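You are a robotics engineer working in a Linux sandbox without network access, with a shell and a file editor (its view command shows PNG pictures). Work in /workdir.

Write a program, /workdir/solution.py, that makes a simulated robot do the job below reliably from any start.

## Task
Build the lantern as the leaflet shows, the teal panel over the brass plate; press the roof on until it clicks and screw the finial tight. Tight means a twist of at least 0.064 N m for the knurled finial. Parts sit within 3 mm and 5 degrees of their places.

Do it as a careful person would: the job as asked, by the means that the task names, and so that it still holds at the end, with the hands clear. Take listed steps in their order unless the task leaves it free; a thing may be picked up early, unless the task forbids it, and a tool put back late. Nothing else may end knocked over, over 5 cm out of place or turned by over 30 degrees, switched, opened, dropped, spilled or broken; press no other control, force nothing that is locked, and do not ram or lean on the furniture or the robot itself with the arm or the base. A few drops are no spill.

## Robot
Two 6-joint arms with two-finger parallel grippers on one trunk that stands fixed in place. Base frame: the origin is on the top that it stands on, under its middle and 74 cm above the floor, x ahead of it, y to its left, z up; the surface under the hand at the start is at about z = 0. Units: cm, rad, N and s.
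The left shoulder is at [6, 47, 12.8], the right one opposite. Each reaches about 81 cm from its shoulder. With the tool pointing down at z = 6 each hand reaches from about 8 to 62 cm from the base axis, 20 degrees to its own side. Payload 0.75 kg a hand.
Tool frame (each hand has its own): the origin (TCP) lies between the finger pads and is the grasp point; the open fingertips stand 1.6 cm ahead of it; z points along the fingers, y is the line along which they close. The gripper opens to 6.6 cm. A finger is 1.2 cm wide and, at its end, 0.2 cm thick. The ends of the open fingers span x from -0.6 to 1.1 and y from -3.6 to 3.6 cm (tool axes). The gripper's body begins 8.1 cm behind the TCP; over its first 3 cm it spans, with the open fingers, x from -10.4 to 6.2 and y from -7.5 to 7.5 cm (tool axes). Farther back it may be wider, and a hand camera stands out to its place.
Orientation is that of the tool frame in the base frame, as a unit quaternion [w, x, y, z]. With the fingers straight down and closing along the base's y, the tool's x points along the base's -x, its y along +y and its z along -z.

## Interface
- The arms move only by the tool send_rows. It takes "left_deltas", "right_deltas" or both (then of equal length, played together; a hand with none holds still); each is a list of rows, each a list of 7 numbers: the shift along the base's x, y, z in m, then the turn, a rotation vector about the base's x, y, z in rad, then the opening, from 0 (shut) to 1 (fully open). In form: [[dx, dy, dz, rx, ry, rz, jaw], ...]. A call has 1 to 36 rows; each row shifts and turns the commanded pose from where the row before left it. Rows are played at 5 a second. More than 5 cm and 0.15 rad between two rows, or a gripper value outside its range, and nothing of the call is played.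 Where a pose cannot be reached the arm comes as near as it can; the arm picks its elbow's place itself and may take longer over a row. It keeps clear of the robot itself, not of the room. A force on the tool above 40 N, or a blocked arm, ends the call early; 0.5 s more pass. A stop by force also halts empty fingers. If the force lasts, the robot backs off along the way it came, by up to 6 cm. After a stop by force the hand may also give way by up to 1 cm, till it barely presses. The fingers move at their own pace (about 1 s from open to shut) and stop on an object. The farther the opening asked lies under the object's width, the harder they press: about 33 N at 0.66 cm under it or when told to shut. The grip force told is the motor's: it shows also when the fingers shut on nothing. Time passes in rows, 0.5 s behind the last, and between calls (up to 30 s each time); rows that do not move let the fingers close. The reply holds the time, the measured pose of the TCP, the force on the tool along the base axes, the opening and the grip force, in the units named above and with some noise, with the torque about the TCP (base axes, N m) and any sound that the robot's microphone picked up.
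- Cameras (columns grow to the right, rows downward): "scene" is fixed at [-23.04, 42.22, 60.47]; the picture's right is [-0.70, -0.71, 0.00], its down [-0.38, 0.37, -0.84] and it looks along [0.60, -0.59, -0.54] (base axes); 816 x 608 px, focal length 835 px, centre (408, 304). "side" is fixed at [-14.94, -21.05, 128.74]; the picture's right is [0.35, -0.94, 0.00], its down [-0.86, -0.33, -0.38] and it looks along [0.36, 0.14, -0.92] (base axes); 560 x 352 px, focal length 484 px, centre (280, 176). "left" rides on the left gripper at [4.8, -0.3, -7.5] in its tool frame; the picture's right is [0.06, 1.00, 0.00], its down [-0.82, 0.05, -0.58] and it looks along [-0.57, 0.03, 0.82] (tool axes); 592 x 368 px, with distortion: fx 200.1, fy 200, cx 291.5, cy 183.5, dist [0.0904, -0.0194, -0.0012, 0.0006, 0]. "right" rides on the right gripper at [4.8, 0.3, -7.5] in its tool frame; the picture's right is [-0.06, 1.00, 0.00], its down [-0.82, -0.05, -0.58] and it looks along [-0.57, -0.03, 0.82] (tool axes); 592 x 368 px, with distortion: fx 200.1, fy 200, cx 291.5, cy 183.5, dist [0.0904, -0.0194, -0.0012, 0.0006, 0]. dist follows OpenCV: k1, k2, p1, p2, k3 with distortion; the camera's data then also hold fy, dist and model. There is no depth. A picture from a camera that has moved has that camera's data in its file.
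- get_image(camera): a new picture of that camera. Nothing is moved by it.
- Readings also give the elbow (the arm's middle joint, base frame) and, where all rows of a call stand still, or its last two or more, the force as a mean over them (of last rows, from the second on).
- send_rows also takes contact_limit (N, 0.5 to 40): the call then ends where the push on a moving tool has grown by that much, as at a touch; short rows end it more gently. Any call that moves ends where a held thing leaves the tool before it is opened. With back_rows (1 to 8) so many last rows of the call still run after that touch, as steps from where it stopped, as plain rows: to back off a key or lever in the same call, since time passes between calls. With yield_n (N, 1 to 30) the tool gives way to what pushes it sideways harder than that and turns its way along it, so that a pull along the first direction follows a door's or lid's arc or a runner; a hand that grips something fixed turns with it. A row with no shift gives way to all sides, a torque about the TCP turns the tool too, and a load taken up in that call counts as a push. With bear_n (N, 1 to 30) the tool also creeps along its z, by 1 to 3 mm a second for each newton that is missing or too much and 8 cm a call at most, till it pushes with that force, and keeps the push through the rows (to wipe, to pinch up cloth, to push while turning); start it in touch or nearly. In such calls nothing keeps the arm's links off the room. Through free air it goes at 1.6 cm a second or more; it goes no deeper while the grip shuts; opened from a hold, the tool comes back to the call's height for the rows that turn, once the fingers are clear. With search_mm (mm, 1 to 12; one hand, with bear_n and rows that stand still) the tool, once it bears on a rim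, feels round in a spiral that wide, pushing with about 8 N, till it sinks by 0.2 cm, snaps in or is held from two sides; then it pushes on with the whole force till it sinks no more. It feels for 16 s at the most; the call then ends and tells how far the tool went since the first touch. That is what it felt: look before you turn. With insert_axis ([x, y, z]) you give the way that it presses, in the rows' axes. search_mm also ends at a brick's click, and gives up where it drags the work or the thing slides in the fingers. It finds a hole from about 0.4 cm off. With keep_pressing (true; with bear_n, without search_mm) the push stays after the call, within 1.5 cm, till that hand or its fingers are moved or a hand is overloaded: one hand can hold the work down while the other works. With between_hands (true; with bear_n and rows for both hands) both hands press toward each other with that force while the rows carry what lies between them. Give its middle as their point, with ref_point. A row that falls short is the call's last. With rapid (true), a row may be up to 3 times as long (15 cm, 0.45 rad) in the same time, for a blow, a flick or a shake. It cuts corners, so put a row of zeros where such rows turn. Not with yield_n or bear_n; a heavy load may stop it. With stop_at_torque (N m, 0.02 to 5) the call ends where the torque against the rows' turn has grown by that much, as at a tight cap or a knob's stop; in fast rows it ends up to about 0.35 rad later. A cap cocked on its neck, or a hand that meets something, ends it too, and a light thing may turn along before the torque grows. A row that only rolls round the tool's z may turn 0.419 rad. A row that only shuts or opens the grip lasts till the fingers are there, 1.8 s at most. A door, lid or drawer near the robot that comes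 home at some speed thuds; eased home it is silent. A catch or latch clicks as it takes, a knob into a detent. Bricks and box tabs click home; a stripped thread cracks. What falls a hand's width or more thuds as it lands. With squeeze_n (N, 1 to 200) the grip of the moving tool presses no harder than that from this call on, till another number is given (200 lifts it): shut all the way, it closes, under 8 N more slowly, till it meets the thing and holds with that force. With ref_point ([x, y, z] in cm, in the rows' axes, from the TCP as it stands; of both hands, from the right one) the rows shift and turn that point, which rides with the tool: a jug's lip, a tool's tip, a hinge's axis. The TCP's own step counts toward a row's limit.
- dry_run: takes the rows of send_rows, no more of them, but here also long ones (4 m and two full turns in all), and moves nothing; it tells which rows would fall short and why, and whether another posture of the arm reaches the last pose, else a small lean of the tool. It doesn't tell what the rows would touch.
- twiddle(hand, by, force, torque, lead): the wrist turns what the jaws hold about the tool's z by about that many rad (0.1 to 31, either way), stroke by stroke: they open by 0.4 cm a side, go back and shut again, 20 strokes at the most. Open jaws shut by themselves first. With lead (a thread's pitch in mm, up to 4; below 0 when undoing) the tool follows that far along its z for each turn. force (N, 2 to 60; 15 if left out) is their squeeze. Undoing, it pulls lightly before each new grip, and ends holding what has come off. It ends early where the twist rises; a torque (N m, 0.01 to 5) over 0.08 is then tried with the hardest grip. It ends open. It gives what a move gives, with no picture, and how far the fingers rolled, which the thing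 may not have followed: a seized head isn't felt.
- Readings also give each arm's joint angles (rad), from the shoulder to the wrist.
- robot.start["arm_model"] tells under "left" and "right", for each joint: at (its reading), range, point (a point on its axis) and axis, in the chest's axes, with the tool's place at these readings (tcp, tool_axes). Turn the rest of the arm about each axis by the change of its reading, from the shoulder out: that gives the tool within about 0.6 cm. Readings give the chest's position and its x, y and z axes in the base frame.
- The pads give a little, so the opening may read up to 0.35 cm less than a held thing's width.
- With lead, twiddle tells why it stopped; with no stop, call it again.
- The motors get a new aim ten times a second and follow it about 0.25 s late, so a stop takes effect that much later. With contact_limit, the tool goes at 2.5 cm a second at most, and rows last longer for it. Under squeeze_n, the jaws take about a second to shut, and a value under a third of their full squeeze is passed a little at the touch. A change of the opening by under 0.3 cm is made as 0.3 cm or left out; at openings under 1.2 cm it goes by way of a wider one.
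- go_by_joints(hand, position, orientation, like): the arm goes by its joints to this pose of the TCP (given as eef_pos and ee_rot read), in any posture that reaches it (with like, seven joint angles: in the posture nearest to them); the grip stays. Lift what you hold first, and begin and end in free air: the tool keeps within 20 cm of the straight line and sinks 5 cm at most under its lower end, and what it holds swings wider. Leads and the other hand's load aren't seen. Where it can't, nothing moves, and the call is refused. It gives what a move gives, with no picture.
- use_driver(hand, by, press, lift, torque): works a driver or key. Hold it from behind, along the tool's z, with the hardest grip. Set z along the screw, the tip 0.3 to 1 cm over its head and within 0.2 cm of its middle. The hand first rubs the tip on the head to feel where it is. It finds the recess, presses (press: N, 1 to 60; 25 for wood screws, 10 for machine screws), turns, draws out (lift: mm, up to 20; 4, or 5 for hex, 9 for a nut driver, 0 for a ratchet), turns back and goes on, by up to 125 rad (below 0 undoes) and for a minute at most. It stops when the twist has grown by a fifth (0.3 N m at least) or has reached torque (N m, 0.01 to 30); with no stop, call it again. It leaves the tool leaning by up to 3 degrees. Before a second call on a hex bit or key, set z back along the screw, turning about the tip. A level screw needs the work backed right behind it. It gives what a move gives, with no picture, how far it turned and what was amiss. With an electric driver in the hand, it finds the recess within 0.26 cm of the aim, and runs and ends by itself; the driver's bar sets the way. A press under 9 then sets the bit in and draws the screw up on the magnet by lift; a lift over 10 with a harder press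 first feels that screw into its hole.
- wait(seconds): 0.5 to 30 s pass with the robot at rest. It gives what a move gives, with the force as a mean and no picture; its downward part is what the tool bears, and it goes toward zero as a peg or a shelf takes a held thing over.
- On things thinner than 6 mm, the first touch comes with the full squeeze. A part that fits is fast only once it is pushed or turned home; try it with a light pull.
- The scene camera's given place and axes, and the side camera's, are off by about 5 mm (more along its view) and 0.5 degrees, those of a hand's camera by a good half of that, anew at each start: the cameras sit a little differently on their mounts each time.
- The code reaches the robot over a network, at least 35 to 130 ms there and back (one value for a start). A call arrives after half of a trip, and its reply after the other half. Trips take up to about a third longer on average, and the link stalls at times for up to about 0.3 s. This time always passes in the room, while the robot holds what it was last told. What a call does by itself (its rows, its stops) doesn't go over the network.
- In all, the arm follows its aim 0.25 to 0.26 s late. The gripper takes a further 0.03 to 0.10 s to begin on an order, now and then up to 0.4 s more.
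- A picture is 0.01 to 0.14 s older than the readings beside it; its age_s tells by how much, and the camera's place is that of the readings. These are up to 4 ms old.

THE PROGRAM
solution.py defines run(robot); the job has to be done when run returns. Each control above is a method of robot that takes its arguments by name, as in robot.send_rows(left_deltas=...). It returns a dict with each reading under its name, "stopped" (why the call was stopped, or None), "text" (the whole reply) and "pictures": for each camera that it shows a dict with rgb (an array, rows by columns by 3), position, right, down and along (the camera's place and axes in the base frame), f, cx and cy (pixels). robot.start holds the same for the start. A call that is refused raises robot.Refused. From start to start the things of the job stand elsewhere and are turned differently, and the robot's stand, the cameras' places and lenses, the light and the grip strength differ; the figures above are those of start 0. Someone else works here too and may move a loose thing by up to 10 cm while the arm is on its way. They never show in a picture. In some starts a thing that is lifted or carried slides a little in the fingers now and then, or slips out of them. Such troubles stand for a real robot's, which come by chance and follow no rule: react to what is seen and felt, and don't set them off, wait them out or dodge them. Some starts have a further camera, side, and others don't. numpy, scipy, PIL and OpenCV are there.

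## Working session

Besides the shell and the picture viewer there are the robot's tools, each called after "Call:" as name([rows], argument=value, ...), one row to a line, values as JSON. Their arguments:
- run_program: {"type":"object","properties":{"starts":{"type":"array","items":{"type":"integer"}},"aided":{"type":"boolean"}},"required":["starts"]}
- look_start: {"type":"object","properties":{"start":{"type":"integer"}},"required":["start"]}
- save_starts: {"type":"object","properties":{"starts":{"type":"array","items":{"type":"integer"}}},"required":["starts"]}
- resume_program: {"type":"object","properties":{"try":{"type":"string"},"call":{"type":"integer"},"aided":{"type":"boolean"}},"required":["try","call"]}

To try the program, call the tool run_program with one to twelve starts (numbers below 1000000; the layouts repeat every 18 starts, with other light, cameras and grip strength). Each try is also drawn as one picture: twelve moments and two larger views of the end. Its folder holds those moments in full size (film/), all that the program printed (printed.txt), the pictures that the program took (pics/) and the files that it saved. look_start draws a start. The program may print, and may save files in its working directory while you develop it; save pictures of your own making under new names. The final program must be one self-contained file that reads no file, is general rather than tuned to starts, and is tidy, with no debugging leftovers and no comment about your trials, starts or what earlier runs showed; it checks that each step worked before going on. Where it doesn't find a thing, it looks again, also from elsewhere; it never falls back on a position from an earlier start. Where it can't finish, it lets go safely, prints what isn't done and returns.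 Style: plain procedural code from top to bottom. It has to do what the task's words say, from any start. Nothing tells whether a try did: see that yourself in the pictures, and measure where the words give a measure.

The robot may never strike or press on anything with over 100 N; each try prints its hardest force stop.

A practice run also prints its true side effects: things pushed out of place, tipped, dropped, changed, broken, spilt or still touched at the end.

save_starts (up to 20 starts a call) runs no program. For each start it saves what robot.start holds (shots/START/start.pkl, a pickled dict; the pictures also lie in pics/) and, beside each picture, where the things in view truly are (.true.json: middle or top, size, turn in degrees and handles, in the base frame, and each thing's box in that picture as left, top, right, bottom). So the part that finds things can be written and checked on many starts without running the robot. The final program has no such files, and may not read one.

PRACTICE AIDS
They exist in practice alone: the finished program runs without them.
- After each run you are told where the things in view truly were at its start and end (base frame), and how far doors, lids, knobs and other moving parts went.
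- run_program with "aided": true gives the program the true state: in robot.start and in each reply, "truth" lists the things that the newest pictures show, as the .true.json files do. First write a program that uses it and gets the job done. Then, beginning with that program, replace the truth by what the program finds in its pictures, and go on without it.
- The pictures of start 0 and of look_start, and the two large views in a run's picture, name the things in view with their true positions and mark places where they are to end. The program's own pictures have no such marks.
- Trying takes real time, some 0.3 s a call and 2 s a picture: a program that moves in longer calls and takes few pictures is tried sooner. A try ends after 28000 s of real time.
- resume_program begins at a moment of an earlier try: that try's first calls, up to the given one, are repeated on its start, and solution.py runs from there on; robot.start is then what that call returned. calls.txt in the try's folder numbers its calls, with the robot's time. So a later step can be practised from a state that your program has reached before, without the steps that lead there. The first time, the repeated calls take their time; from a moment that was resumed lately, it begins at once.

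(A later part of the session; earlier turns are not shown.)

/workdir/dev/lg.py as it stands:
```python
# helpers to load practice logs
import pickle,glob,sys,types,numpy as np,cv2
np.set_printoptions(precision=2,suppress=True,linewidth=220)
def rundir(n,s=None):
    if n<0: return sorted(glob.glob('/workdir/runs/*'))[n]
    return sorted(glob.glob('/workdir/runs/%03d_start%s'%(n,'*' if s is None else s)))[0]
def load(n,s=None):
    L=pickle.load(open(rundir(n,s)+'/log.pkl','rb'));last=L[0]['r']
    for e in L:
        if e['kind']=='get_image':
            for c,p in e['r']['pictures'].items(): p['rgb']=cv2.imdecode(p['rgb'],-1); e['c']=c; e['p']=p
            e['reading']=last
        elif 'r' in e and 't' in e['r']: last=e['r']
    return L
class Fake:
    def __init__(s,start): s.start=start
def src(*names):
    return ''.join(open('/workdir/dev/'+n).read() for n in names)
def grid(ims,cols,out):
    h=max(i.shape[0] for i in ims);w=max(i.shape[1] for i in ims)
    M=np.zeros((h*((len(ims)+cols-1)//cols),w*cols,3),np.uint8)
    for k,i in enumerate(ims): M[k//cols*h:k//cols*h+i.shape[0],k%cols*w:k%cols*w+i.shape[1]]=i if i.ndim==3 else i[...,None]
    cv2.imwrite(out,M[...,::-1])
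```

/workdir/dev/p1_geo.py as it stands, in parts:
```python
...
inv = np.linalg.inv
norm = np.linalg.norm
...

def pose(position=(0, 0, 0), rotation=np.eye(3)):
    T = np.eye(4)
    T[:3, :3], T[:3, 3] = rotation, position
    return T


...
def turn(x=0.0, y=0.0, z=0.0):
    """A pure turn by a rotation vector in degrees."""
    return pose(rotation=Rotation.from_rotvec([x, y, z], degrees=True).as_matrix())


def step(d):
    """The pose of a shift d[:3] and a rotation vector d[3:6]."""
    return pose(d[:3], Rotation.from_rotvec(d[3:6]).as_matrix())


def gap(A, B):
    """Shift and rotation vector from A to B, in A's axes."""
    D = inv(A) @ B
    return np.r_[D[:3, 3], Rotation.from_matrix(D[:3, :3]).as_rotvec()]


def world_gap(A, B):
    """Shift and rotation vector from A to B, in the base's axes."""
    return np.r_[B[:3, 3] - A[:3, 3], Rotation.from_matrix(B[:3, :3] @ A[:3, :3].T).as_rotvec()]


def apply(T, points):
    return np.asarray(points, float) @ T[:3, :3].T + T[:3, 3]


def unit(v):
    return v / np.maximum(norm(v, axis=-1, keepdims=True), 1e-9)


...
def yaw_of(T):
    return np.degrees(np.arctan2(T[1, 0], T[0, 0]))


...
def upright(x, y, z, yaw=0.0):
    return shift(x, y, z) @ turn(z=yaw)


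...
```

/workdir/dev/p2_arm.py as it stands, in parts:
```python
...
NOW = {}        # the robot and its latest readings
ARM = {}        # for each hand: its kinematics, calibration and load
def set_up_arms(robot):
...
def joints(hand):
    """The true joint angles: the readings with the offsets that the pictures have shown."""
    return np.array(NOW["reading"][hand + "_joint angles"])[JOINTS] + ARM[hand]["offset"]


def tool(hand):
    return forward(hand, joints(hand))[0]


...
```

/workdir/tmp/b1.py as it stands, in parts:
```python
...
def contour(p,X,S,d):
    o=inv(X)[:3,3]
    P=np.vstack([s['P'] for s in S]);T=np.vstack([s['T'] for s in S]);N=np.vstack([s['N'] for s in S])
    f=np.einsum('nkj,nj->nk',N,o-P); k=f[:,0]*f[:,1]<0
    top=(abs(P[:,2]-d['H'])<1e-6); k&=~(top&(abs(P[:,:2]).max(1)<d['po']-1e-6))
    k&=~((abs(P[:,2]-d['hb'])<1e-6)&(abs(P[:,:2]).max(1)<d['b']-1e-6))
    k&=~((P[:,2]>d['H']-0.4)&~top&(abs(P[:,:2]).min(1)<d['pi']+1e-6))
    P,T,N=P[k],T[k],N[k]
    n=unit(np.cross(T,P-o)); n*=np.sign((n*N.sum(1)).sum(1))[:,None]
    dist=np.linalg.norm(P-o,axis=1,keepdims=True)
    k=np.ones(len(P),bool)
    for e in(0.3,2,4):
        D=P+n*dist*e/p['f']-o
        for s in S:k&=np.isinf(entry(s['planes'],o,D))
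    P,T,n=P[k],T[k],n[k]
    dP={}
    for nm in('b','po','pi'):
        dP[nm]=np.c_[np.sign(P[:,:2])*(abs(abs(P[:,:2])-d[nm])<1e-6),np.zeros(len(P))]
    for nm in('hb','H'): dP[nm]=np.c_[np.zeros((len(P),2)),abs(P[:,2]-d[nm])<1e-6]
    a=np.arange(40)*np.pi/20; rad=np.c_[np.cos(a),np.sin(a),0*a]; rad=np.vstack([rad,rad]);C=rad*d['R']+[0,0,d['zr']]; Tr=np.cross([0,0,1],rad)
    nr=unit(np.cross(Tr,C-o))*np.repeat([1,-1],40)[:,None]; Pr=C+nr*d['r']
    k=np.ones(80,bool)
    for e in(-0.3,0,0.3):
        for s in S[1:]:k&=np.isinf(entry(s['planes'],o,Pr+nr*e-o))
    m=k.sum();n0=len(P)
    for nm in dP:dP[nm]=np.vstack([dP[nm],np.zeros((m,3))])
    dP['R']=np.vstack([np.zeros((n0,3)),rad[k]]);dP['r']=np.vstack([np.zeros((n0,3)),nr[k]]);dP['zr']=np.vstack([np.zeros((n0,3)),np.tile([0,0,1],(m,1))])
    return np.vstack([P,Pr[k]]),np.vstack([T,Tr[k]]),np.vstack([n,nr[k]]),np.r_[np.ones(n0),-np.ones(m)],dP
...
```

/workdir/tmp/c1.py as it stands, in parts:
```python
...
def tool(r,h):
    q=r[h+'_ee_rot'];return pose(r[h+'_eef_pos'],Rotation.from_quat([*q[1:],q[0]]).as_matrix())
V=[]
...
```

```bash
cd /workdir; cat > dev/p3_shape.py <<'EOF'
# ---------------------------------------------------------------- the parts' shapes (cm), as convex solids

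def solid(corners, colour):
    """A convex solid: its planes, and points along its edges with their directions and the two faces' normals."""
    corners = np.array(corners, float)
    hull, points, ways, normals = ConvexHull(corners), [], [], []
    for i, (triangle, neighbours) in enumerate(zip(hull.simplices, hull.neighbors)):
        for k, j in enumerate(neighbours):
            if j > i and hull.equations[i, :3] @ hull.equations[j, :3] < 0.9999:
                a, b = corners[np.delete(triangle, k)]
                count = max(1, round(norm(b - a) / 0.2))
                points += [a + (b - a) * (n + 0.5) / count for n in range(count)]
                ways += [unit(b - a)] * count
                normals += [hull.equations[[i, j], :3]] * count
    return dict(colour=colour, corners=corners, planes=np.unique(hull.equations.round(5), axis=0),
                points=np.array(points), ways=np.array(ways), normals=np.array(normals))


def block(xs, ys, zs, colour):
    return solid([(x, y, z) for x in xs for y in ys for z in zs], colour)


def lathed(profile, colour, sides=20):
    """A solid with the given (radius, height) pairs round the z axis; the radii are those of its flats."""
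    angles = (np.arange(sides) + 0.5) * 2 * np.pi / sides
    stretch = 2 ** 0.5 if sides == 4 else 1.005
    return solid([(r * stretch * np.cos(a), r * stretch * np.sin(a), z) for r, z in profile for a in angles], colour)


def placed(solids, T):
    R, t = T[:3, :3], T[:3, 3]
    return [dict(colour=s["colour"], corners=apply(T, s["corners"]), points=apply(T, s["points"]), ways=s["ways"] @ R.T,
                 normals=s["normals"] @ R.T, planes=s["planes"] @ inv(T)) for s in solids]


def distance_to(body, origin, rays):
    """How far along each ray it enters the solid; inf where it misses."""
    slope = rays @ body["planes"][:, :3].T
    t = -(body["planes"] @ np.r_[origin, 1]) / np.where(abs(slope) < 1e-9, 1e-9, slope)
    enters, leaves = np.where(slope < 0, t, -np.inf).max(-1), np.where(slope >= 0, t, np.inf).min(-1)
    return np.where((enters < leaves) & (leaves > 0), enters, np.inf)


def fingers(width, first, last):
    """The fingers in the tool's frame, between two distances from their tips."""
    y = width / 2
    return [solid([(x, side * (y + out), TIP - d) for d in (first, last) for x, out in (
        (-0.25 - 0.36 * d, 0.1 * d), (0.73 + 0.1 * d, 0.1 * d), (0.73 + 0.205 * d, 0.2 + 0.415 * d), (-0.25, 0.2 + 0.415 * d))],
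        "black") for side in (-1, 1)]


TIP = 1.63              # the fingertips' lead on the TCP
PAD = 0.25              # the pads' middle along the tool's x
MAT = 0.6               # the height of the trays' mats
FLOOR, POST_TOP, GROOVE = 1.55, 9.6, 3.45
PANEL_WIDTH, PANEL_HEIGHT = 5.9, 7.9
EAVES, COLLAR_TOP, STUD_TOP = 0.7, 4.3, 5.2
PANELS = ("teal", "pink", "brown", "gold")      # the leaflet's order, anticlockwise from the brass plate

SHAPES = {
    "frame": [lathed([(4.4, 0), (4.4, FLOOR)], "iron", 4)] + [
        block((x * 2.6, x * 4), (y * 2.6, y * 4), (FLOOR, POST_TOP), "iron") for x in (-1, 1) for y in (-1, 1)],
    "candle": [lathed([(1.9, 0), (1.9, 5.0)], "cream", 24), lathed([(0.2, 5.0), (0.4, 5.7), (0.05, 6.7)], "cream", 8)],
    "roof": [lathed([(4.5, 0), (4.5, EAVES), (1.3, 3.0)], "copper", 4), lathed([(1.1, 3.0), (1.1, COLLAR_TOP)], "brass"),
             lathed([(0.28, COLLAR_TOP), (0.28, STUD_TOP)], "brass", 8)],
    "finial": [lathed([(1.1, 0), (1.1, 1.05), (0.3, 1.45)], "brass"), lathed([(0.3, 1.5), (0.62, 1.9), (0.62, 2.3), (0.05, 3.1)], "brass", 12)],
    **{name: [block((-PANEL_WIDTH / 2, PANEL_WIDTH / 2), (-0.15, 0.15), (0, PANEL_HEIGHT), name)] for name in PANELS}}


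EOF
cat > dev/p4_see.py <<'EOF'
# ---------------------------------------------------------------- pictures

# log(red / green), log(blue / green) and log(green) of each colour: their means, then their spreads
COLOURS = {
    "black": ((0.0, 0.0, 3.4), (0.15, 0.15, 0.6)),
    "iron": ((-0.08, 0.04, 3.9), (0.1, 0.12, 0.6)),
    "cream": ((0.0, -0.03, 5.1), (0.05, 0.07, 0.35)),
    "copper": ((0.42, -0.35, 4.4), (0.1, 0.12, 0.45)),
    "brass": ((0.2, -0.7, 4.5), (0.09, 0.2, 0.6)),
    "teal": ((-0.7, 0.05, 4.4), (0.3, 0.12, 0.5)),
    "pink": ((0.45, 0.17, 4.6), (0.15, 0.12, 0.5)),
    "gold": ((0.22, -0.7, 4.6), (0.09, 0.2, 0.5)),
    "brown": ((0.42, -0.28, 3.8), (0.12, 0.14, 0.45))}


def project(picture, points):
    """Where points of the base frame show in the picture."""
    lens, seen = picture["lens"], apply(inv(picture["pose"]), points)
    x, y = np.moveaxis(seen[..., :2] / np.maximum(seen[..., 2:], 0.3), -1, 0)
    k1, k2, p1, p2, k3 = lens.get("dist", np.zeros(5))
    r = np.minimum(x * x + y * y, 3.0)
    gain = 1 + r * (k1 + r * (k2 + r * k3)) + 2 * (p1 * y + p2 * x)
    return np.stack([lens["f"] * (x * gain + p2 * r) + lens["cx"], lens.get("fy", lens["f"]) * (y * gain + p1 * r) + lens["cy"]], -1)


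def sample(image, pixels):
    flat = pixels.reshape(-1, 2).astype(np.float32)
    rows = np.resize(flat, (len(flat) // 1000 + 1, 1000, 2))
    values = cv2.remap(image, rows, None, cv2.INTER_LINEAR)
    return values.reshape(-1, *image.shape[2:])[:len(flat)].reshape(*pixels.shape[:-1], *image.shape[2:])


def develop(shot, T, covering=()):
    """A picture ready for use: taken from the pose T, with the pixels marked that the covering solids leave clear."""
    rgb = shot["rgb"].astype(np.float32)
    logs = np.log(cv2.GaussianBlur(rgb, (0, 0), 0.8) + 4)
    picture = dict(lens=shot, pose=T, light=255 * (rgb / 255) ** GAMMA, likeness={}, tones=logs[..., [0, 2, 1]] - logs[..., [1]] * np.float32([1, 1, 0]))
    clear = np.zeros(rgb.shape[:2], np.uint8)
    clear[3:-3, 3:-3] = 1
    for body in covering:
        cv2.fillConvexPoly(clear, cv2.convexHull(project(picture, body["points"]).round().astype(np.int32)), 0)
    picture["clear"] = cv2.erode(clear, np.ones((5, 5))).astype(np.float32)
    if covering:
        picture["tones"][..., :2] -= 0.8 * np.median(picture["tones"][-70:-10, np.r_[10:100, -100:-10], :2], axis=(0, 1))
    return picture


GAMMA = 1.5


def likeness(picture, colour):
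    """For each pixel, from 0 to 1, how well it goes with the colour."""
    if colour not in picture["likeness"]:
        mean, spread = np.float32(COLOURS[colour])
        picture["likeness"][colour] = 1 / (1 + (np.square((picture["tones"] - mean) / spread).sum(-1) / 6) ** 3)
    return picture["likeness"][colour]


def outline(picture, solids, others):
    """The points of the solids' outlines that the picture should show, their outward normals and colours."""
    eye, points, normals, colours = picture["pose"][:3, 3], [], [], []
    for body in solids:
        facing = np.einsum("nkj,nj->nk", body["normals"], eye - body["points"])
        rim = facing[:, 0] * facing[:, 1] < 0
        normal = unit(np.cross(body["ways"][rim], body["points"][rim] - eye))
        points.append(body["points"][rim])
        normals.append(normal * np.sign((normal * body["normals"][rim].sum(1)).sum(1))[:, None])
        colours += [body["colour"]] * rim.sum()
    points, normals, colours = np.vstack(points), np.vstack(normals), np.array(colours)
    pixel = norm(points - eye, axis=1, keepdims=True) / picture["lens"]["f"]
    rays = np.stack([points + normals * pixel * out - eye for out in (-1.5, 0.3, 2.5)])
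    shown = sample(picture["clear"], project(picture, points)) > 0.99
    for body in solids + others:
        depth = distance_to(body, eye, rays)
        alike = colours == body["colour"]
        shown &= ~np.where(alike, np.isfinite(depth[1:]).any(0), (depth < 1).any(0))
    return points[shown], normals[shown], colours[shown]


def edge_marks(picture, pixels, ways, colours, offsets):
    """Along each line across the outline: how much each place looks like the edge of a thing of that colour."""
    lines = pixels[:, None] + offsets[:, None] * ways[:, None]
    slope = norm(gaussian_filter1d(sample(picture["light"], lines), 3, axis=1, order=1), axis=-1) * 4
    peaks = (slope >= np.roll(slope, 1, 1)) & (slope > np.roll(slope, -1, 1))
    like = np.zeros(slope.shape)
    for colour in set(colours):
        like[colours == colour] = sample(likeness(picture, colour), lines[colours == colour])
    inside = np.maximum(np.roll(like, 5, 1), np.roll(like, 9, 1))
    outside = np.minimum(np.roll(like, -6, 1), np.roll(like, -10, 1))
    marks = peaks * slope ** 2 / (slope ** 2 + 8 ** 2) * (0.05 + inside * (1 - 0.7 * outside))
    return marks * (sample(picture["clear"], lines) > 0.5) * (abs(offsets) < offsets[-1] - 2.5)


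def fit(picture, solids, guess, doubt, others=(), reach=8.0):
    """Fit the solids' outline to the picture. doubt is the covariance of guess, in its own axes.

    Gives the pose, the share of the outline that lies on edges, that outline's length and what it tells (inverse covariance).
    """
    T, prior = guess, inv(doubt)
    for width in [reach / 2 ** (n / 2) for n in range(12) if reach / 2 ** (n / 2) > 1.2] + [1.0, 0.8]:
        points, normals, colours = outline(picture, placed(solids, T), list(others))
        if len(points) < 10:
            return dict(pose=guess, share=0.0, count=0, told=np.zeros((6, 6)))
        pixels = project(picture, points)
        ways = (project(picture, points + normals / 100) - pixels) * 100
        offsets = np.arange(-round(10 * width) - 14, round(10 * width) + 15) / 4
        marks = edge_marks(picture, pixels, unit(ways), colours, offsets)
        local = normals @ T[:3, :3]
        jacobian = np.c_[local, np.cross(apply(inv(T), points), local)] * norm(ways, axis=1, keepdims=True)
        change, so_far = np.zeros(6), gap(guess, T)
        for _ in range(3):
            pull = marks * np.exp(-0.5 * np.square((offsets - (jacobian @ change)[:, None]) / width))
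            trust = pull.sum(1) / (pull.sum(1) + 0.15)
            target = pull @ offsets / (pull.sum(1) + 1e-9)
            weighted = jacobian.T * trust / (1.5 * width) ** 2
            told = weighted @ jacobian
            change = np.linalg.solve(told + prior, weighted @ target - prior @ so_far)
        T = T @ step(change)
    return dict(pose=T, share=(trust > 0.55).mean(), count=len(trust), told=told)


def spread(x, y, z, tilt, yaw):
    """A pose's covariance from its spreads in cm and degrees."""
    return np.diag(np.r_[x, y, z, np.radians([tilt, tilt, yaw])] ** 2)


def camera_pose(shot):
    return pose(shot["position"], Rotation.from_matrix(np.array([shot["right"], shot["down"], shot["along"]]).T).as_matrix())


def calibrate_camera(hand, shot):
    """Find how the hand's camera sits on its mount, from where it sees the fingertips."""
    w, x, y, z = NOW["reading"][hand + "_ee_rot"]
    given = inv(pose(NOW["reading"][hand + "_eef_pos"], Rotation.from_quat([x, y, z, w]).as_matrix())) @ camera_pose(shot)
    width = NOW["reading"][hand + "_width"]
    picture = develop(shot, np.eye(4))
    tips, rest = placed(fingers(width, 0, 2), inv(given)), placed(fingers(width, 1.9, 5), inv(given))
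    found = fit(picture, tips, np.eye(4), spread(0.2, 0.2, 0.4, 0.2, 0.2), rest, reach=6)
    ARM[hand]["mount"] = given @ inv(found["pose"])
    return found


def hand_picture(hand, shot):
    T = tool(hand)
    return develop(shot, T @ ARM[hand]["mount"], placed(fingers(NOW["reading"][hand + "_width"], 0, 6.5), T))


EOF
cat > dev/dbg.py <<'EOF'
def draw(picture, solids, others=(), k=1, crop=None, colour=(0,255,0), im=None):
    if im is None: im=cv2.resize((255*(picture['lens']['rgb']/255.)**0.7).astype(np.uint8),None,fx=k,fy=k,interpolation=cv2.INTER_CUBIC)
    P,N,C=outline(picture,solids,list(others))
    for u in project(picture,P) if len(P) else []:
        x,y=((u+0.5)*k).astype(int)
        if 0<=y<im.shape[0] and 0<=x<im.shape[1]: im[y,x]=colour
    return im
def around(im,picture,T,k,r=150,z=3):
    u=(project(picture,apply(T,[0,0,z]))*k).astype(int)
    x0=int(np.clip(u[0]-r,0,im.shape[1]-2*r));y0=int(np.clip(u[1]-r,0,im.shape[0]-2*r))
    return im[y0:y0+2*r,x0:x0+2*r].copy()
def label(im,t):
    cv2.putText(im,t,(2,12),0,0.42,(255,0,0),1); return im
KEY=dict(frame='lantern frame',candle='battery candle',roof='lantern roof',finial='knurled finial',**{n:n+' lantern panel' for n in PANELS})
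def truths(r):
    out={}
    for t in r.get('truth',[]):
        for n,k in KEY.items():
            if t['name']==k: out[n]=upright(*t['centre'][:2],t['foot_top_z'][0],t['yaw'])
    return out
EOF
cat > tmp/e1.py <<'EOF'
import sys;sys.path.insert(0,'dev')
from lg import *
exec(src('p1_geo.py','p2_arm.py','p3_shape.py','p4_see.py','dbg.py'))
import time
ims=[];ims2=[]
for s in range(1,9):
    L=load(9,s);set_up_arms(Fake(L[0]['r']))
    for h in('left','right'):
        R=[]
        for e in [dict(p=L[0]['r']['pictures'][h],reading=L[0]['r'])]+[e for e in L if e['kind']=='get_image' and e['c']==h]:
            NOW['reading']=e['reading']
            f=calibrate_camera(h,e['p']);R.append(np.r_[gap(np.eye(4),inv(f['pose']))*[1,1,1,57,57,57],f['share']])
        R=np.array(R);print(s,h[0],np.median(R,0),R.std(0),R[:,-1].min().round(2))
        p=hand_picture(h,e['p']);im=e['p']['rgb'].copy();im[p['clear']<1]//=2;im[p['clear']<1]+=np.uint8([60,0,0])
        if s<3: ims.append(im)
grid(ims,2,'tmp/a.png')
EOF
time python tmp/e1.py
```

```text
1 l [ 0.01 -0.02 -0.32  0.01  0.03 -0.24  0.96] [0.05 0.04 0.03 0.01 0.01 0.04 0.07] 0.74
1 r [ 0.06  0.03 -0.05 -0.   -0.    0.05  0.97] [0.05 0.06 0.04 0.01 0.01 0.03 0.05] 0.84
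2 l [-0.17  0.15 -0.68 -0.01 -0.02 -0.04  0.93] [0.07 0.05 0.1  0.01 0.01 0.07 0.08] 0.68
2 r [-0.11 -0.14  0.6   0.02 -0.05  0.17  0.96] [0.07 0.05 0.06 0.01 0.01 0.04 0.06] 0.81
3 l [ 0.11  0.29 -0.03 -0.05  0.03 -0.02  0.92] [0.05 0.05 0.04 0.01 0.01 0.03 0.05] 0.81
3 r [ 0.07  0.1   0.19 -0.01 -0.01  0.1   0.95] [0.05 0.07 0.03 0.01 0.01 0.02 0.04] 0.81
4 l [-0.32  0.11 -0.55 -0.01 -0.04 -0.07  0.92] [0.03 0.05 0.03 0.01 0.01 0.02 0.05] 0.79
4 r [-0.15  0.05 -0.37 -0.   -0.05  0.15  0.96] [0.05 0.06 0.05 0.01 0.01 0.04 0.05] 0.79
5 l [ 0.25  0.32  0.66 -0.05  0.03  0.07  0.91] [0.04 0.03 0.02 0.01 0.01 0.03 0.05] 0.77
5 r [ 0.34 -0.16  0.15  0.02  0.07 -0.07  0.96] [0.05 0.04 0.05 0.01 0.01 0.03 0.03] 0.85
6 l [-0.09  0.17  0.04 -0.02 -0.   -0.09  0.93] [0.03 0.04 0.03 0.01 0.01 0.03 0.05] 0.77
6 r [-0.18  0.16 -0.44 -0.02 -0.03 -0.01  0.93] [0.05 0.04 0.04 0.01 0.01 0.03 0.05] 0.77
7 l [-0.09  0.09 -0.47 -0.02  0.   -0.09  0.97] [0.05 0.05 0.04 0.01 0.01 0.04 0.05] 0.84
7 r [-0.07  0.05 -0.5  -0.01 -0.04  0.17  0.98] [0.05 0.07 0.05 0.01 0.01 0.03 0.04] 0.87
8 l [ 0.06  0.16  0.03 -0.01  0.04 -0.15  0.95] [0.04 0.04 0.03 0.01 0.01 0.02 0.04] 0.81
8 r [-0.14  0.13  0.42 -0.02 -0.04  0.08  0.89] [0.05 0.06 0.12 0.01 0.01 0.09 0.1 ] 0.66
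real	0m16.431s
user	0m14.770s
sys	0m0.580s
```

View /workdir/tmp/a.png

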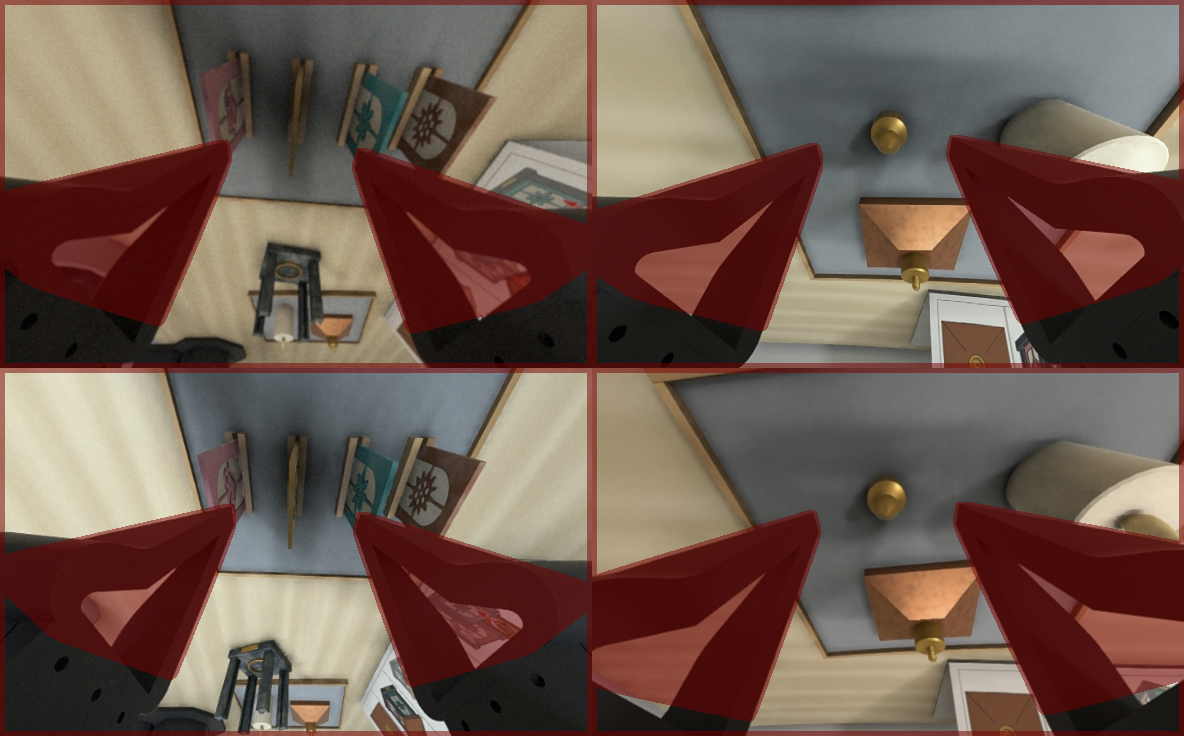

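```bash
cd /workdir; python - <<'EOF'
s=open('dev/p4_see.py').read()
a=s.index('def calibrate_camera');b=s.index('def hand_picture')
s=s[:a]+'''def calibrate_camera(hand, shot):
    """Find how the hand's camera sits on its mount, from where it sees the fingertips."""
    start = NOW["robot"].start
    w, x, y, z = start[hand + "_ee_rot"]
    given = inv(pose(start[hand + "_eef_pos"], Rotation.from_quat([x, y, z, w]).as_matrix())) @ camera_pose(start["pictures"][hand])
    width = NOW["reading"][hand + "_width"]
    tips, rest = placed(fingers(width, 0, 2), inv(given)), placed(fingers(width, 1.9, 5), inv(given))
    found = fit(develop(shot, np.eye(4)), tips, np.eye(4), spread(0.2, 0.2, 0.4, 0.2, 0.2), rest, reach=6)
    ARM[hand]["mount"] = given @ inv(found["pose"])
    return found


'''+s[b:].replace('0, 6.5','0, 9')
open('dev/p4_see.py','w').write(s)
EOF
python tmp/e1.py
cat > tmp/e2.py <<'EOF'
import sys;sys.path.insert(0,'dev')
from lg import *
exec(src('p1_geo.py','p2_arm.py','p3_shape.py','p4_see.py','dbg.py'))
ims=[];D=[]
for s in range(1,9):
    L=load(9,s);set_up_arms(Fake(L[0]['r']))
    for h in('left','right'):
        NOW['reading']=L[0]['r'];calibrate_camera(h,L[0]['r']['pictures'][h])
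        corr=np.eye(4)
        for e in [e for e in L if e['kind']=='get_image' and e['c']==h]:
            NOW['reading']=e['reading'];T=truths(e['r']).get('frame')
            if T is None or norm(tool(h)[:2,3]-T[:2,3])>10 or tool(h)[2,3]>25: continue
            p=hand_picture(h,e['p'])
            f=fit(p,SHAPES['frame'],T,spread(1.5,1.5,1,3,4),reach=16)
            true=T@inv(f['pose'])@tool(h)
            print(s,h[0],'%4.0f'%yaw_of(tool(h)@turn(y=180)),tool(h)[:3,3].round(0),round(f['share'],2),f['count'],world_gap(tool(h),true)*[1,1,1,57.3,57.3,57.3])
            D.append(dict(s=s,h=h,q=joints(h),read=tool(h),true=true,f=f,T=T,force=e['reading'][h+'_contact_force']))
            if len(D)%5==0: ims.append(label(around(draw(p,placed(SHAPES['frame'],f['pose']),k=1),p,f['pose'],1),'%d %.2f'%(s,f['share'])))
grid(ims,6,'tmp/a.png');pickle.dump(D,open('tmp/D.pkl','wb'))
EOF
time python tmp/e2.py
```

```text
1 l [-0.05  0.02 -0.3   0.    0.02 -0.24  0.98] [0.   0.   0.01 0.   0.   0.01 0.07] 0.78
1 r [ 0.09  0.03 -0.05 -0.    0.01  0.02  0.98] [0.   0.   0.   0.   0.   0.01 0.05] 0.84
2 l [-0.08  0.22 -0.64 -0.03 -0.01 -0.01  0.92] [0.   0.   0.01 0.   0.   0.01 0.07] 0.67
2 r [-0.12 -0.16  0.6   0.03 -0.05  0.17  0.98] [0.   0.   0.   0.   0.   0.01 0.05] 0.83
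3 l [ 0.11  0.2  -0.08 -0.04  0.03 -0.03  0.95] [0.   0.   0.   0.   0.   0.01 0.04] 0.82
3 r [ 0.08  0.12  0.2  -0.01 -0.01  0.11  0.95] [0.   0.   0.01 0.   0.   0.02 0.04] 0.81
4 l [-0.32  0.05 -0.62 -0.01 -0.05 -0.03  0.93] [0.   0.   0.   0.   0.   0.01 0.05] 0.79
4 r [-0.1   0.05 -0.35 -0.   -0.04  0.18  0.97] [0.   0.01 0.02 0.   0.   0.03 0.06] 0.79
5 l [ 0.19  0.32  0.67 -0.05  0.03  0.06  0.91] [0.   0.   0.01 0.   0.   0.01 0.04] 0.79
5 r [ 0.37 -0.17  0.12  0.02  0.07 -0.08  0.96] [0.   0.   0.01 0.   0.   0.02 0.04] 0.81
6 l [-0.15  0.12  0.03 -0.02 -0.02 -0.07  0.93] [0.   0.   0.01 0.   0.   0.01 0.05] 0.77
6 r [-0.15  0.18 -0.41 -0.02 -0.03 -0.01  0.94] [0.   0.   0.01 0.   0.   0.01 0.06] 0.76
7 l [-0.07  0.01 -0.51 -0.01  0.   -0.09  0.98] [0.   0.   0.   0.   0.   0.02 0.05] 0.84
7 r [-0.06  0.05 -0.51 -0.02 -0.03  0.18  0.98] [0.   0.   0.01 0.   0.   0.02 0.03] 0.89
8 l [ 0.11  0.1   0.01 -0.01  0.05 -0.16  0.96] [0.   0.   0.01 0.   0.   0.01 0.04] 0.82
8 r [-0.14  0.14  0.44 -0.02 -0.04  0.09  0.89] [0.03 0.03 0.1  0.01 0.01 0.08 0.1 ] 0.64
1 l    0 [31.  1. 22.] 0.98 341 [-0.11  0.17  0.36 -1.72  1.7  -1.01]
1 l   -0 [31. -2. 13.] 0.99 315 [-0.22  0.06  0.35 -1.49  1.8  -0.42]
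1 l  -45 [31. -3. 13.] 0.98 328 [-0.15  0.14  0.27 -1.44  1.93 -0.62]
1 l  -90 [30. -4. 12.] 0.94 313 [-0.04  0.2   0.27 -1.25  2.1  -0.49]
1 l  -90 [30. -1. 18.] 0.99 377 [-0.01  0.22  0.32 -1.1   2.   -0.72]
1 l -135 [29. -3. 14.] 0.99 332 [ 0.04  0.18  0.35 -1.12  2.05 -0.51]
1 l -180 [28. -2. 12.] 0.98 309 [ 0.    0.06  0.34 -1.03  2.03 -0.31]
1 l   44 [31. -1. 14.] 0.99 334 [-0.15  0.    0.34 -1.42  1.72 -0.61]
1 r   -0 [31. -2. 21.] 0.99 291 [ 0.04  0.17 -0.27 -2.19 -2.58  1.36]
1 r    0 [31. -2. 12.] 0.99 299 [ 0.07  0.08 -0.26 -2.17 -2.72  2.51]
1 r   45 [31. -1. 14.] 1.0 316 [ 0.05  0.06 -0.3  -2.21 -2.78  2.29]
1 r   90 [30. -0. 13.] 1.0 328 [ 0.19  0.   -0.33 -2.18 -2.87  2.34]
1 r   90 [30. -3. 17.] 0.99 381 [ 0.2   0.06 -0.2  -2.22 -2.87  2.14]
1 r  135 [29. -1. 14.] 1.0 329 [ 0.24  0.05 -0.3  -2.11 -3.05  2.42]
1 r -180 [28. -2. 12.] 1.0 326 [ 0.27  0.1  -0.3  -1.86 -3.07  2.64]
1 r  -45 [31. -3. 15.] 1.0 319 [ 0.1   0.21 -0.24 -1.96 -2.81  2.31]
2 l   -0 [30.  1. 22.] 0.99 358 [ 0.05  0.33 -0.08  0.92  1.49 -2.16]
2 l  -90 [28. -4. 13.] 0.94 388 [ 0.13  0.57 -0.    0.96  1.16 -1.61]
2 l  180 [27. -5. 13.] 0.98 266 [ 0.21  0.54 -0.13  0.45  0.88 -1.59]
2 l   45 [29. -4. 11.] 0.98 123 [ 0.09  0.44  0.27  0.48  1.38 -1.64]
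2 r   -0 [30. -5. 22.] 0.97 317 [-0.13  0.18  0.18  0.04 -1.01  1.31]
2 r    0 [30. -5. 13.] 0.92 230 [-0.15  0.27  0.15 -0.07 -0.99  1.62]
2 r   45 [30. -4. 13.] 0.97 133 [-0.17  0.17  0.1   0.16 -0.91  1.57]
2 r   90 [28. -4. 13.] 1.0 62 [-0.09  0.11  0.22 -0.09 -1.1   1.39]
2 r   90 [28. -6. 17.] 1.0 111 [ 0.03  0.08  0.04 -0.15 -0.9   1.41]
2 r  135 [27. -5. 14.] 0.98 144 [ 0.13  0.17  0.09 -0.23 -0.6   1.37]
2 r -180 [27. -5. 13.] 1.0 241 [ 0.06  0.21  0.03 -0.67 -0.83  1.69]
2 r  -45 [30. -6. 14.] 0.93 274 [-0.03  0.27  0.06 -0.02 -0.98  1.49]
3 l    0 [34.  5. 22.] 1.0 292 [ 0.12  0.17  0.09  0.38  0.3  -0.19]
3 l   -0 [34.  1. 13.] 1.0 311 [ 0.09  0.18  0.08  0.54  0.32 -0.18]
3 l  -45 [33.  0. 13.] 1.0 356 [ 0.2   0.31  0.1   0.52  0.41 -0.11]
3 l  -90 [33. -0. 12.] 0.99 329 [ 0.23  0.31  0.1   0.51  0.45 -0.16]
3 l  -90 [32.  3. 18.] 0.99 381 [ 0.2   0.31  0.16  0.66  0.46 -0.08]
3 l -135 [31.  0. 14.] 1.0 324 [ 0.38  0.32  0.1   0.6   0.39 -0.07]
3 l -180 [31.  1. 12.] 0.99 312 [ 0.39  0.24  0.12  0.64  0.42 -0.06]
3 l   45 [33.  2. 14.] 1.0 349 [ 0.16  0.12  0.09  0.56  0.24 -0.17]
3 r   -0 [34. -5. 22.] 0.99 351 [ 0.15 -0.65  0.06 -1.01  1.99 -3.2 ]
3 r   -0 [34.  1. 13.] 1.0 320 [ 0.21 -0.68  0.01 -1.04  2.   -3.31]
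3 r   45 [34.  3. 13.] 0.95 377 [ 0.24 -0.79  0.01 -1.33  1.86 -3.07]
3 r   90 [32.  3. 12.] 0.98 326 [ 0.28 -0.78  0.02 -1.41  1.43 -3.07]
3 r   91 [32.  0. 19.] 0.99 380 [ 0.34 -0.81  0.01 -1.29  1.52 -3.19]
3 r  134 [32.  2. 14.] 1.0 318 [ 0.34 -0.76  0.04 -1.16  1.51 -3.26]
3 r -180 [31.  1. 12.] 0.98 319 [ 0.42 -0.71  0.02 -0.95  1.44 -3.36]
3 r  -45 [34.  0. 13.] 1.0 337 [ 0.24 -0.63  0.02 -1.06  1.97 -3.27]
4 l   -0 [27.  1. 22.] 1.0 305 [ 0.32  0.51 -0.26  2.14  0.19 -4.69]
4 l   -0 [28.  1. 12.] 1.0 296 [ 0.32  0.6  -0.21  1.96  0.34 -4.79]
4 l  -45 [27. -0. 14.] 1.0 338 [ 0.36  0.66 -0.27  1.82  0.33 -4.76]
4 l  -90 [26. -1. 13.] 0.96 314 [ 0.43  0.71 -0.28  1.95  0.36 -4.88]
4 l  -90 [26.  2. 17.] 1.0 368 [ 0.4   0.69 -0.22  2.12  0.48 -4.79]
4 l -135 [25. -0. 14.] 0.99 357 [ 0.56  0.72 -0.23  2.01  0.33 -4.83]
4 l  180 [25.  1. 12.] 0.99 323 [ 0.55  0.63 -0.26  2.11  0.48 -4.75]
4 l   45 [27.  2. 14.] 0.99 314 [ 0.3   0.52 -0.22  1.97  0.41 -4.91]
4 r    0 [27.  1. 22.] 1.0 354 [-0.74  0.73 -0.05  3.59  0.53  0.76]
4 r    0 [27.  1. 12.] 0.99 346 [-0.79  0.77  0.03  3.7   0.59  0.1 ]
4 r   45 [27.  2. 14.] 0.99 325 [-0.77  0.7  -0.01  3.57  0.98  0.18]
4 r   90 [26.  2. 13.] 0.98 299 [-0.71  0.69 -0.04  3.22  1.2   0.2 ]
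4 r   90 [26. -0. 17.] 0.99 373 [-0.67  0.69  0.12  3.24  1.16  0.23]
4 r  135 [25.  1. 14.] 1.0 304 [-0.62  0.72  0.01  2.96  1.16 -0.02]
4 r -180 [25.  1. 12.] 1.0 315 [-0.6   0.82  0.    2.71  0.74  0.05]
4 r  -45 [27. -0. 14.] 0.99 353 [-0.75  0.85 -0.04  3.48  0.34  0.08]
5 l    0 [32.  3. 22.] 1.0 314 [-0.73 -0.66  0.29 -2.89 -1.39 -2.01]
5 l   -0 [32.  1. 13.] 0.99 330 [-0.77 -0.75  0.31 -2.88 -1.26 -2.09]
5 l  -45 [32. -1. 13.] 0.99 305 [-0.73 -0.64  0.36 -2.79 -1.12 -2.1 ]
5 l  -90 [31. -1. 12.] 0.98 275 [-0.62 -0.61  0.3  -2.61 -1.09 -1.97]
5 l  -90 [30.  2. 18.] 0.99 379 [-0.68 -0.64  0.32 -2.54 -1.09 -2.1 ]
5 l -135 [29. -0. 14.] 1.0 317 [-0.63 -0.71  0.33 -2.5  -1.13 -2.11]
5 l  180 [29.  0. 12.] 1.0 280 [-0.54 -0.76  0.38 -2.57 -1.38 -2.02]
5 l   45 [32.  1. 14.] 1.0 331 [-0.7  -0.75  0.31 -2.97 -1.4  -1.94]
5 r    0 [32. -3. 21.] 0.98 313 [ 0.18 -0.49  0.21 -0.46  1.8  -4.94]
5 r   -0 [32.  0. 13.] 1.0 339 [ 0.13 -0.44  0.22 -0.41  1.82 -5.2 ]
5 r   45 [32.  1. 13.] 0.96 340 [ 0.14 -0.49  0.17 -0.62  1.75 -5.22]
5 r   90 [31.  2. 13.] 0.98 323 [ 0.29 -0.58  0.2  -0.36  1.8  -5.16]
5 r   90 [31. -1. 17.] 0.99 381 [ 0.22 -0.53  0.28 -0.52  1.77 -5.15]
5 r  135 [29.  1. 14.] 1.0 318 [ 0.38 -0.56  0.32 -0.18  1.76 -5.34]
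5 r -180 [29.  0. 12.] 0.99 331 [ 0.35 -0.49  0.27 -0.17  1.97 -5.36]
5 r  -45 [32. -1. 15.] 0.98 340 [ 0.13 -0.39  0.08 -0.8   2.08 -5.14]
6 l    0 [35.  0. 13.] 0.98 262 [ 0.11  0.53  0.11  0.07  2.38 -1.16]
6 l  -45 [35. -1. 13.] 0.99 272 [ 0.21  0.63  0.21  0.25  2.45 -1.49]
6 l  -90 [34. -2. 13.] 0.99 361 [ 0.26  0.68  0.19  0.4   2.59 -1.3 ]
6 l  -90 [34.  1. 17.] 0.98 370 [ 0.23  0.64  0.16  0.32  2.75 -1.34]
6 l -135 [33. -1. 14.] 0.99 339 [ 0.31  0.62  0.16  0.72  2.55 -1.25]
6 l  180 [33. -3. 13.] 0.98 296 [ 0.4   0.73  0.07  0.51  2.34 -1.56]
6 l   45 [35.  1. 12.] 0.98 131 [ 0.17  0.46  0.08 -0.09  2.11 -1.27]
6 r   -0 [36. -6. 22.] 1.0 297 [-0.09  0.44 -0.04 -0.67 -2.58  0.57]
6 r   -0 [35. -6. 12.] 0.99 310 [-0.03  0.4  -0.08 -0.66 -2.7   1.44]
6 r   45 [35. -5. 14.] 1.0 317 [ 0.02  0.31 -0.04 -0.68 -2.62  1.21]
6 r   90 [34. -5. 13.] 1.0 312 [ 0.07  0.35 -0.05 -0.75 -2.74  1.22]
6 r   90 [34. -7. 17.] 0.99 379 [ 0.12  0.32 -0.   -0.82 -2.71  1.11]
6 r  135 [33. -6. 14.] 1.0 328 [ 0.15  0.37 -0.01 -0.76 -2.87  1.39]
6 r -180 [33. -6. 13.] 0.99 304 [ 0.19  0.43 -0.08 -0.73 -2.9   1.41]
6 r  -45 [35. -7. 13.] 0.99 328 [-0.05  0.47 -0.13 -0.75 -2.77  1.35]
7 l   -0 [28.  3. 22.] 1.0 310 [-0.45  0.72  0.7  -2.53  5.57  1.23]
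7 l    0 [28.  3. 12.] 1.0 344 [-0.44  0.57  0.78 -2.65  5.7   3.24]
7 l  -45 [28.  2. 13.] 0.99 316 [-0.44  0.65  0.79 -2.98  5.82  2.74]
7 l  -90 [27.  1. 13.] 0.97 318 [-0.32  0.69  0.79 -2.98  6.18  2.87]
7 l  -90 [27.  4. 17.] 0.99 368 [-0.42  0.66  0.71 -2.97  6.15  2.43]
7 l -135 [26.  2. 14.] 0.99 314 [-0.31  0.68  0.73 -2.77  6.65  2.98]
7 l  180 [25.  3. 13.] 1.0 306 [-0.35  0.53  0.7  -2.38  6.84  3.15]
7 l   45 [28.  4. 14.] 0.97 382 [-0.46  0.47  0.68 -2.22  6.01  2.82]
7 r    0 [28. -0. 22.] 0.99 309 [-0.22  0.68 -0.24 -0.73 -4.72  0.32]
7 r   -0 [28.  3. 13.] 0.99 335 [-0.26  0.61 -0.26 -0.72 -4.87  1.44]
7 r   45 [28.  4. 13.] 0.99 307 [-0.21  0.51 -0.3  -0.35 -4.44  0.99]
7 r   90 [27.  4. 13.] 0.99 324 [-0.25  0.5  -0.26 -0.43 -3.78  1.23]
7 r   90 [27.  1. 17.] 0.98 375 [-0.16  0.53 -0.22 -0.26 -3.91  0.84]
7 r  135 [26.  3. 14.] 0.98 327 [-0.04  0.51 -0.36 -0.77 -3.61  1.07]
7 r  180 [25.  3. 12.] 1.0 369 [-0.02  0.56 -0.39 -1.2  -3.72  1.49]
7 r  -45 [28.  2. 14.] 0.99 385 [-0.23  0.69 -0.32 -1.2  -4.83  1.13]
8 l    0 [35.  4. 22.] 1.0 290 [-0.17 -0.35 -0.13  1.13 -2.49  1.06]
8 l    0 [36.  4. 12.] 1.0 308 [-0.13 -0.31 -0.17  1.29 -2.49  0.02]
8 l  -45 [35.  3. 14.] 1.0 314 [-0.12 -0.24 -0.26  1.48 -2.41  0.37]
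8 l  -90 [34.  3. 13.] 1.0 342 [-0.01 -0.2  -0.2   1.42 -2.57  0.22]
8 l  -90 [34.  5. 17.] 0.99 356 [-0.04 -0.2  -0.12  1.48 -2.48  0.59]
8 l -135 [33.  3. 14.] 1.0 324 [ 0.07 -0.22 -0.18  1.38 -2.66  0.29]
8 l  180 [32.  4. 12.] 1.0 342 [ 0.12 -0.28 -0.17  1.34 -2.8  -0.02]
8 l   45 [35.  5. 15.] 0.99 310 [-0.09 -0.35 -0.2   1.29 -2.44  0.32]
8 r    0 [35.  1. 12.] 0.93 339 [-0.38  0.29  0.1   3.28  1.26 -1.03]
8 r   45 [35. -1. 12.] 0.92 326 [-0.33  0.27  0.2   3.19  1.51 -1.26]
8 r   90 [34.  2. 13.] 0.98 338 [-0.27  0.19  0.16  2.77  1.76 -0.65]
8 r   90 [34.  0. 18.] 0.99 367 [-0.33  0.24  0.26  2.78  1.46 -0.38]
8 r  135 [33.  2. 14.] 0.99 346 [-0.28  0.25  0.21  2.56  1.71 -0.88]
8 r -180 [33.  1. 12.] 0.96 320 [-0.24  0.35  0.19  2.66  1.52 -1.1 ]
8 r  -45 [35. -0. 12.] 0.99 230 [-0.46  0.26 -0.1   2.64  1.29 -0.83]
real	0m15.825s
user	0m16.016s
sys	0m0.228s
```

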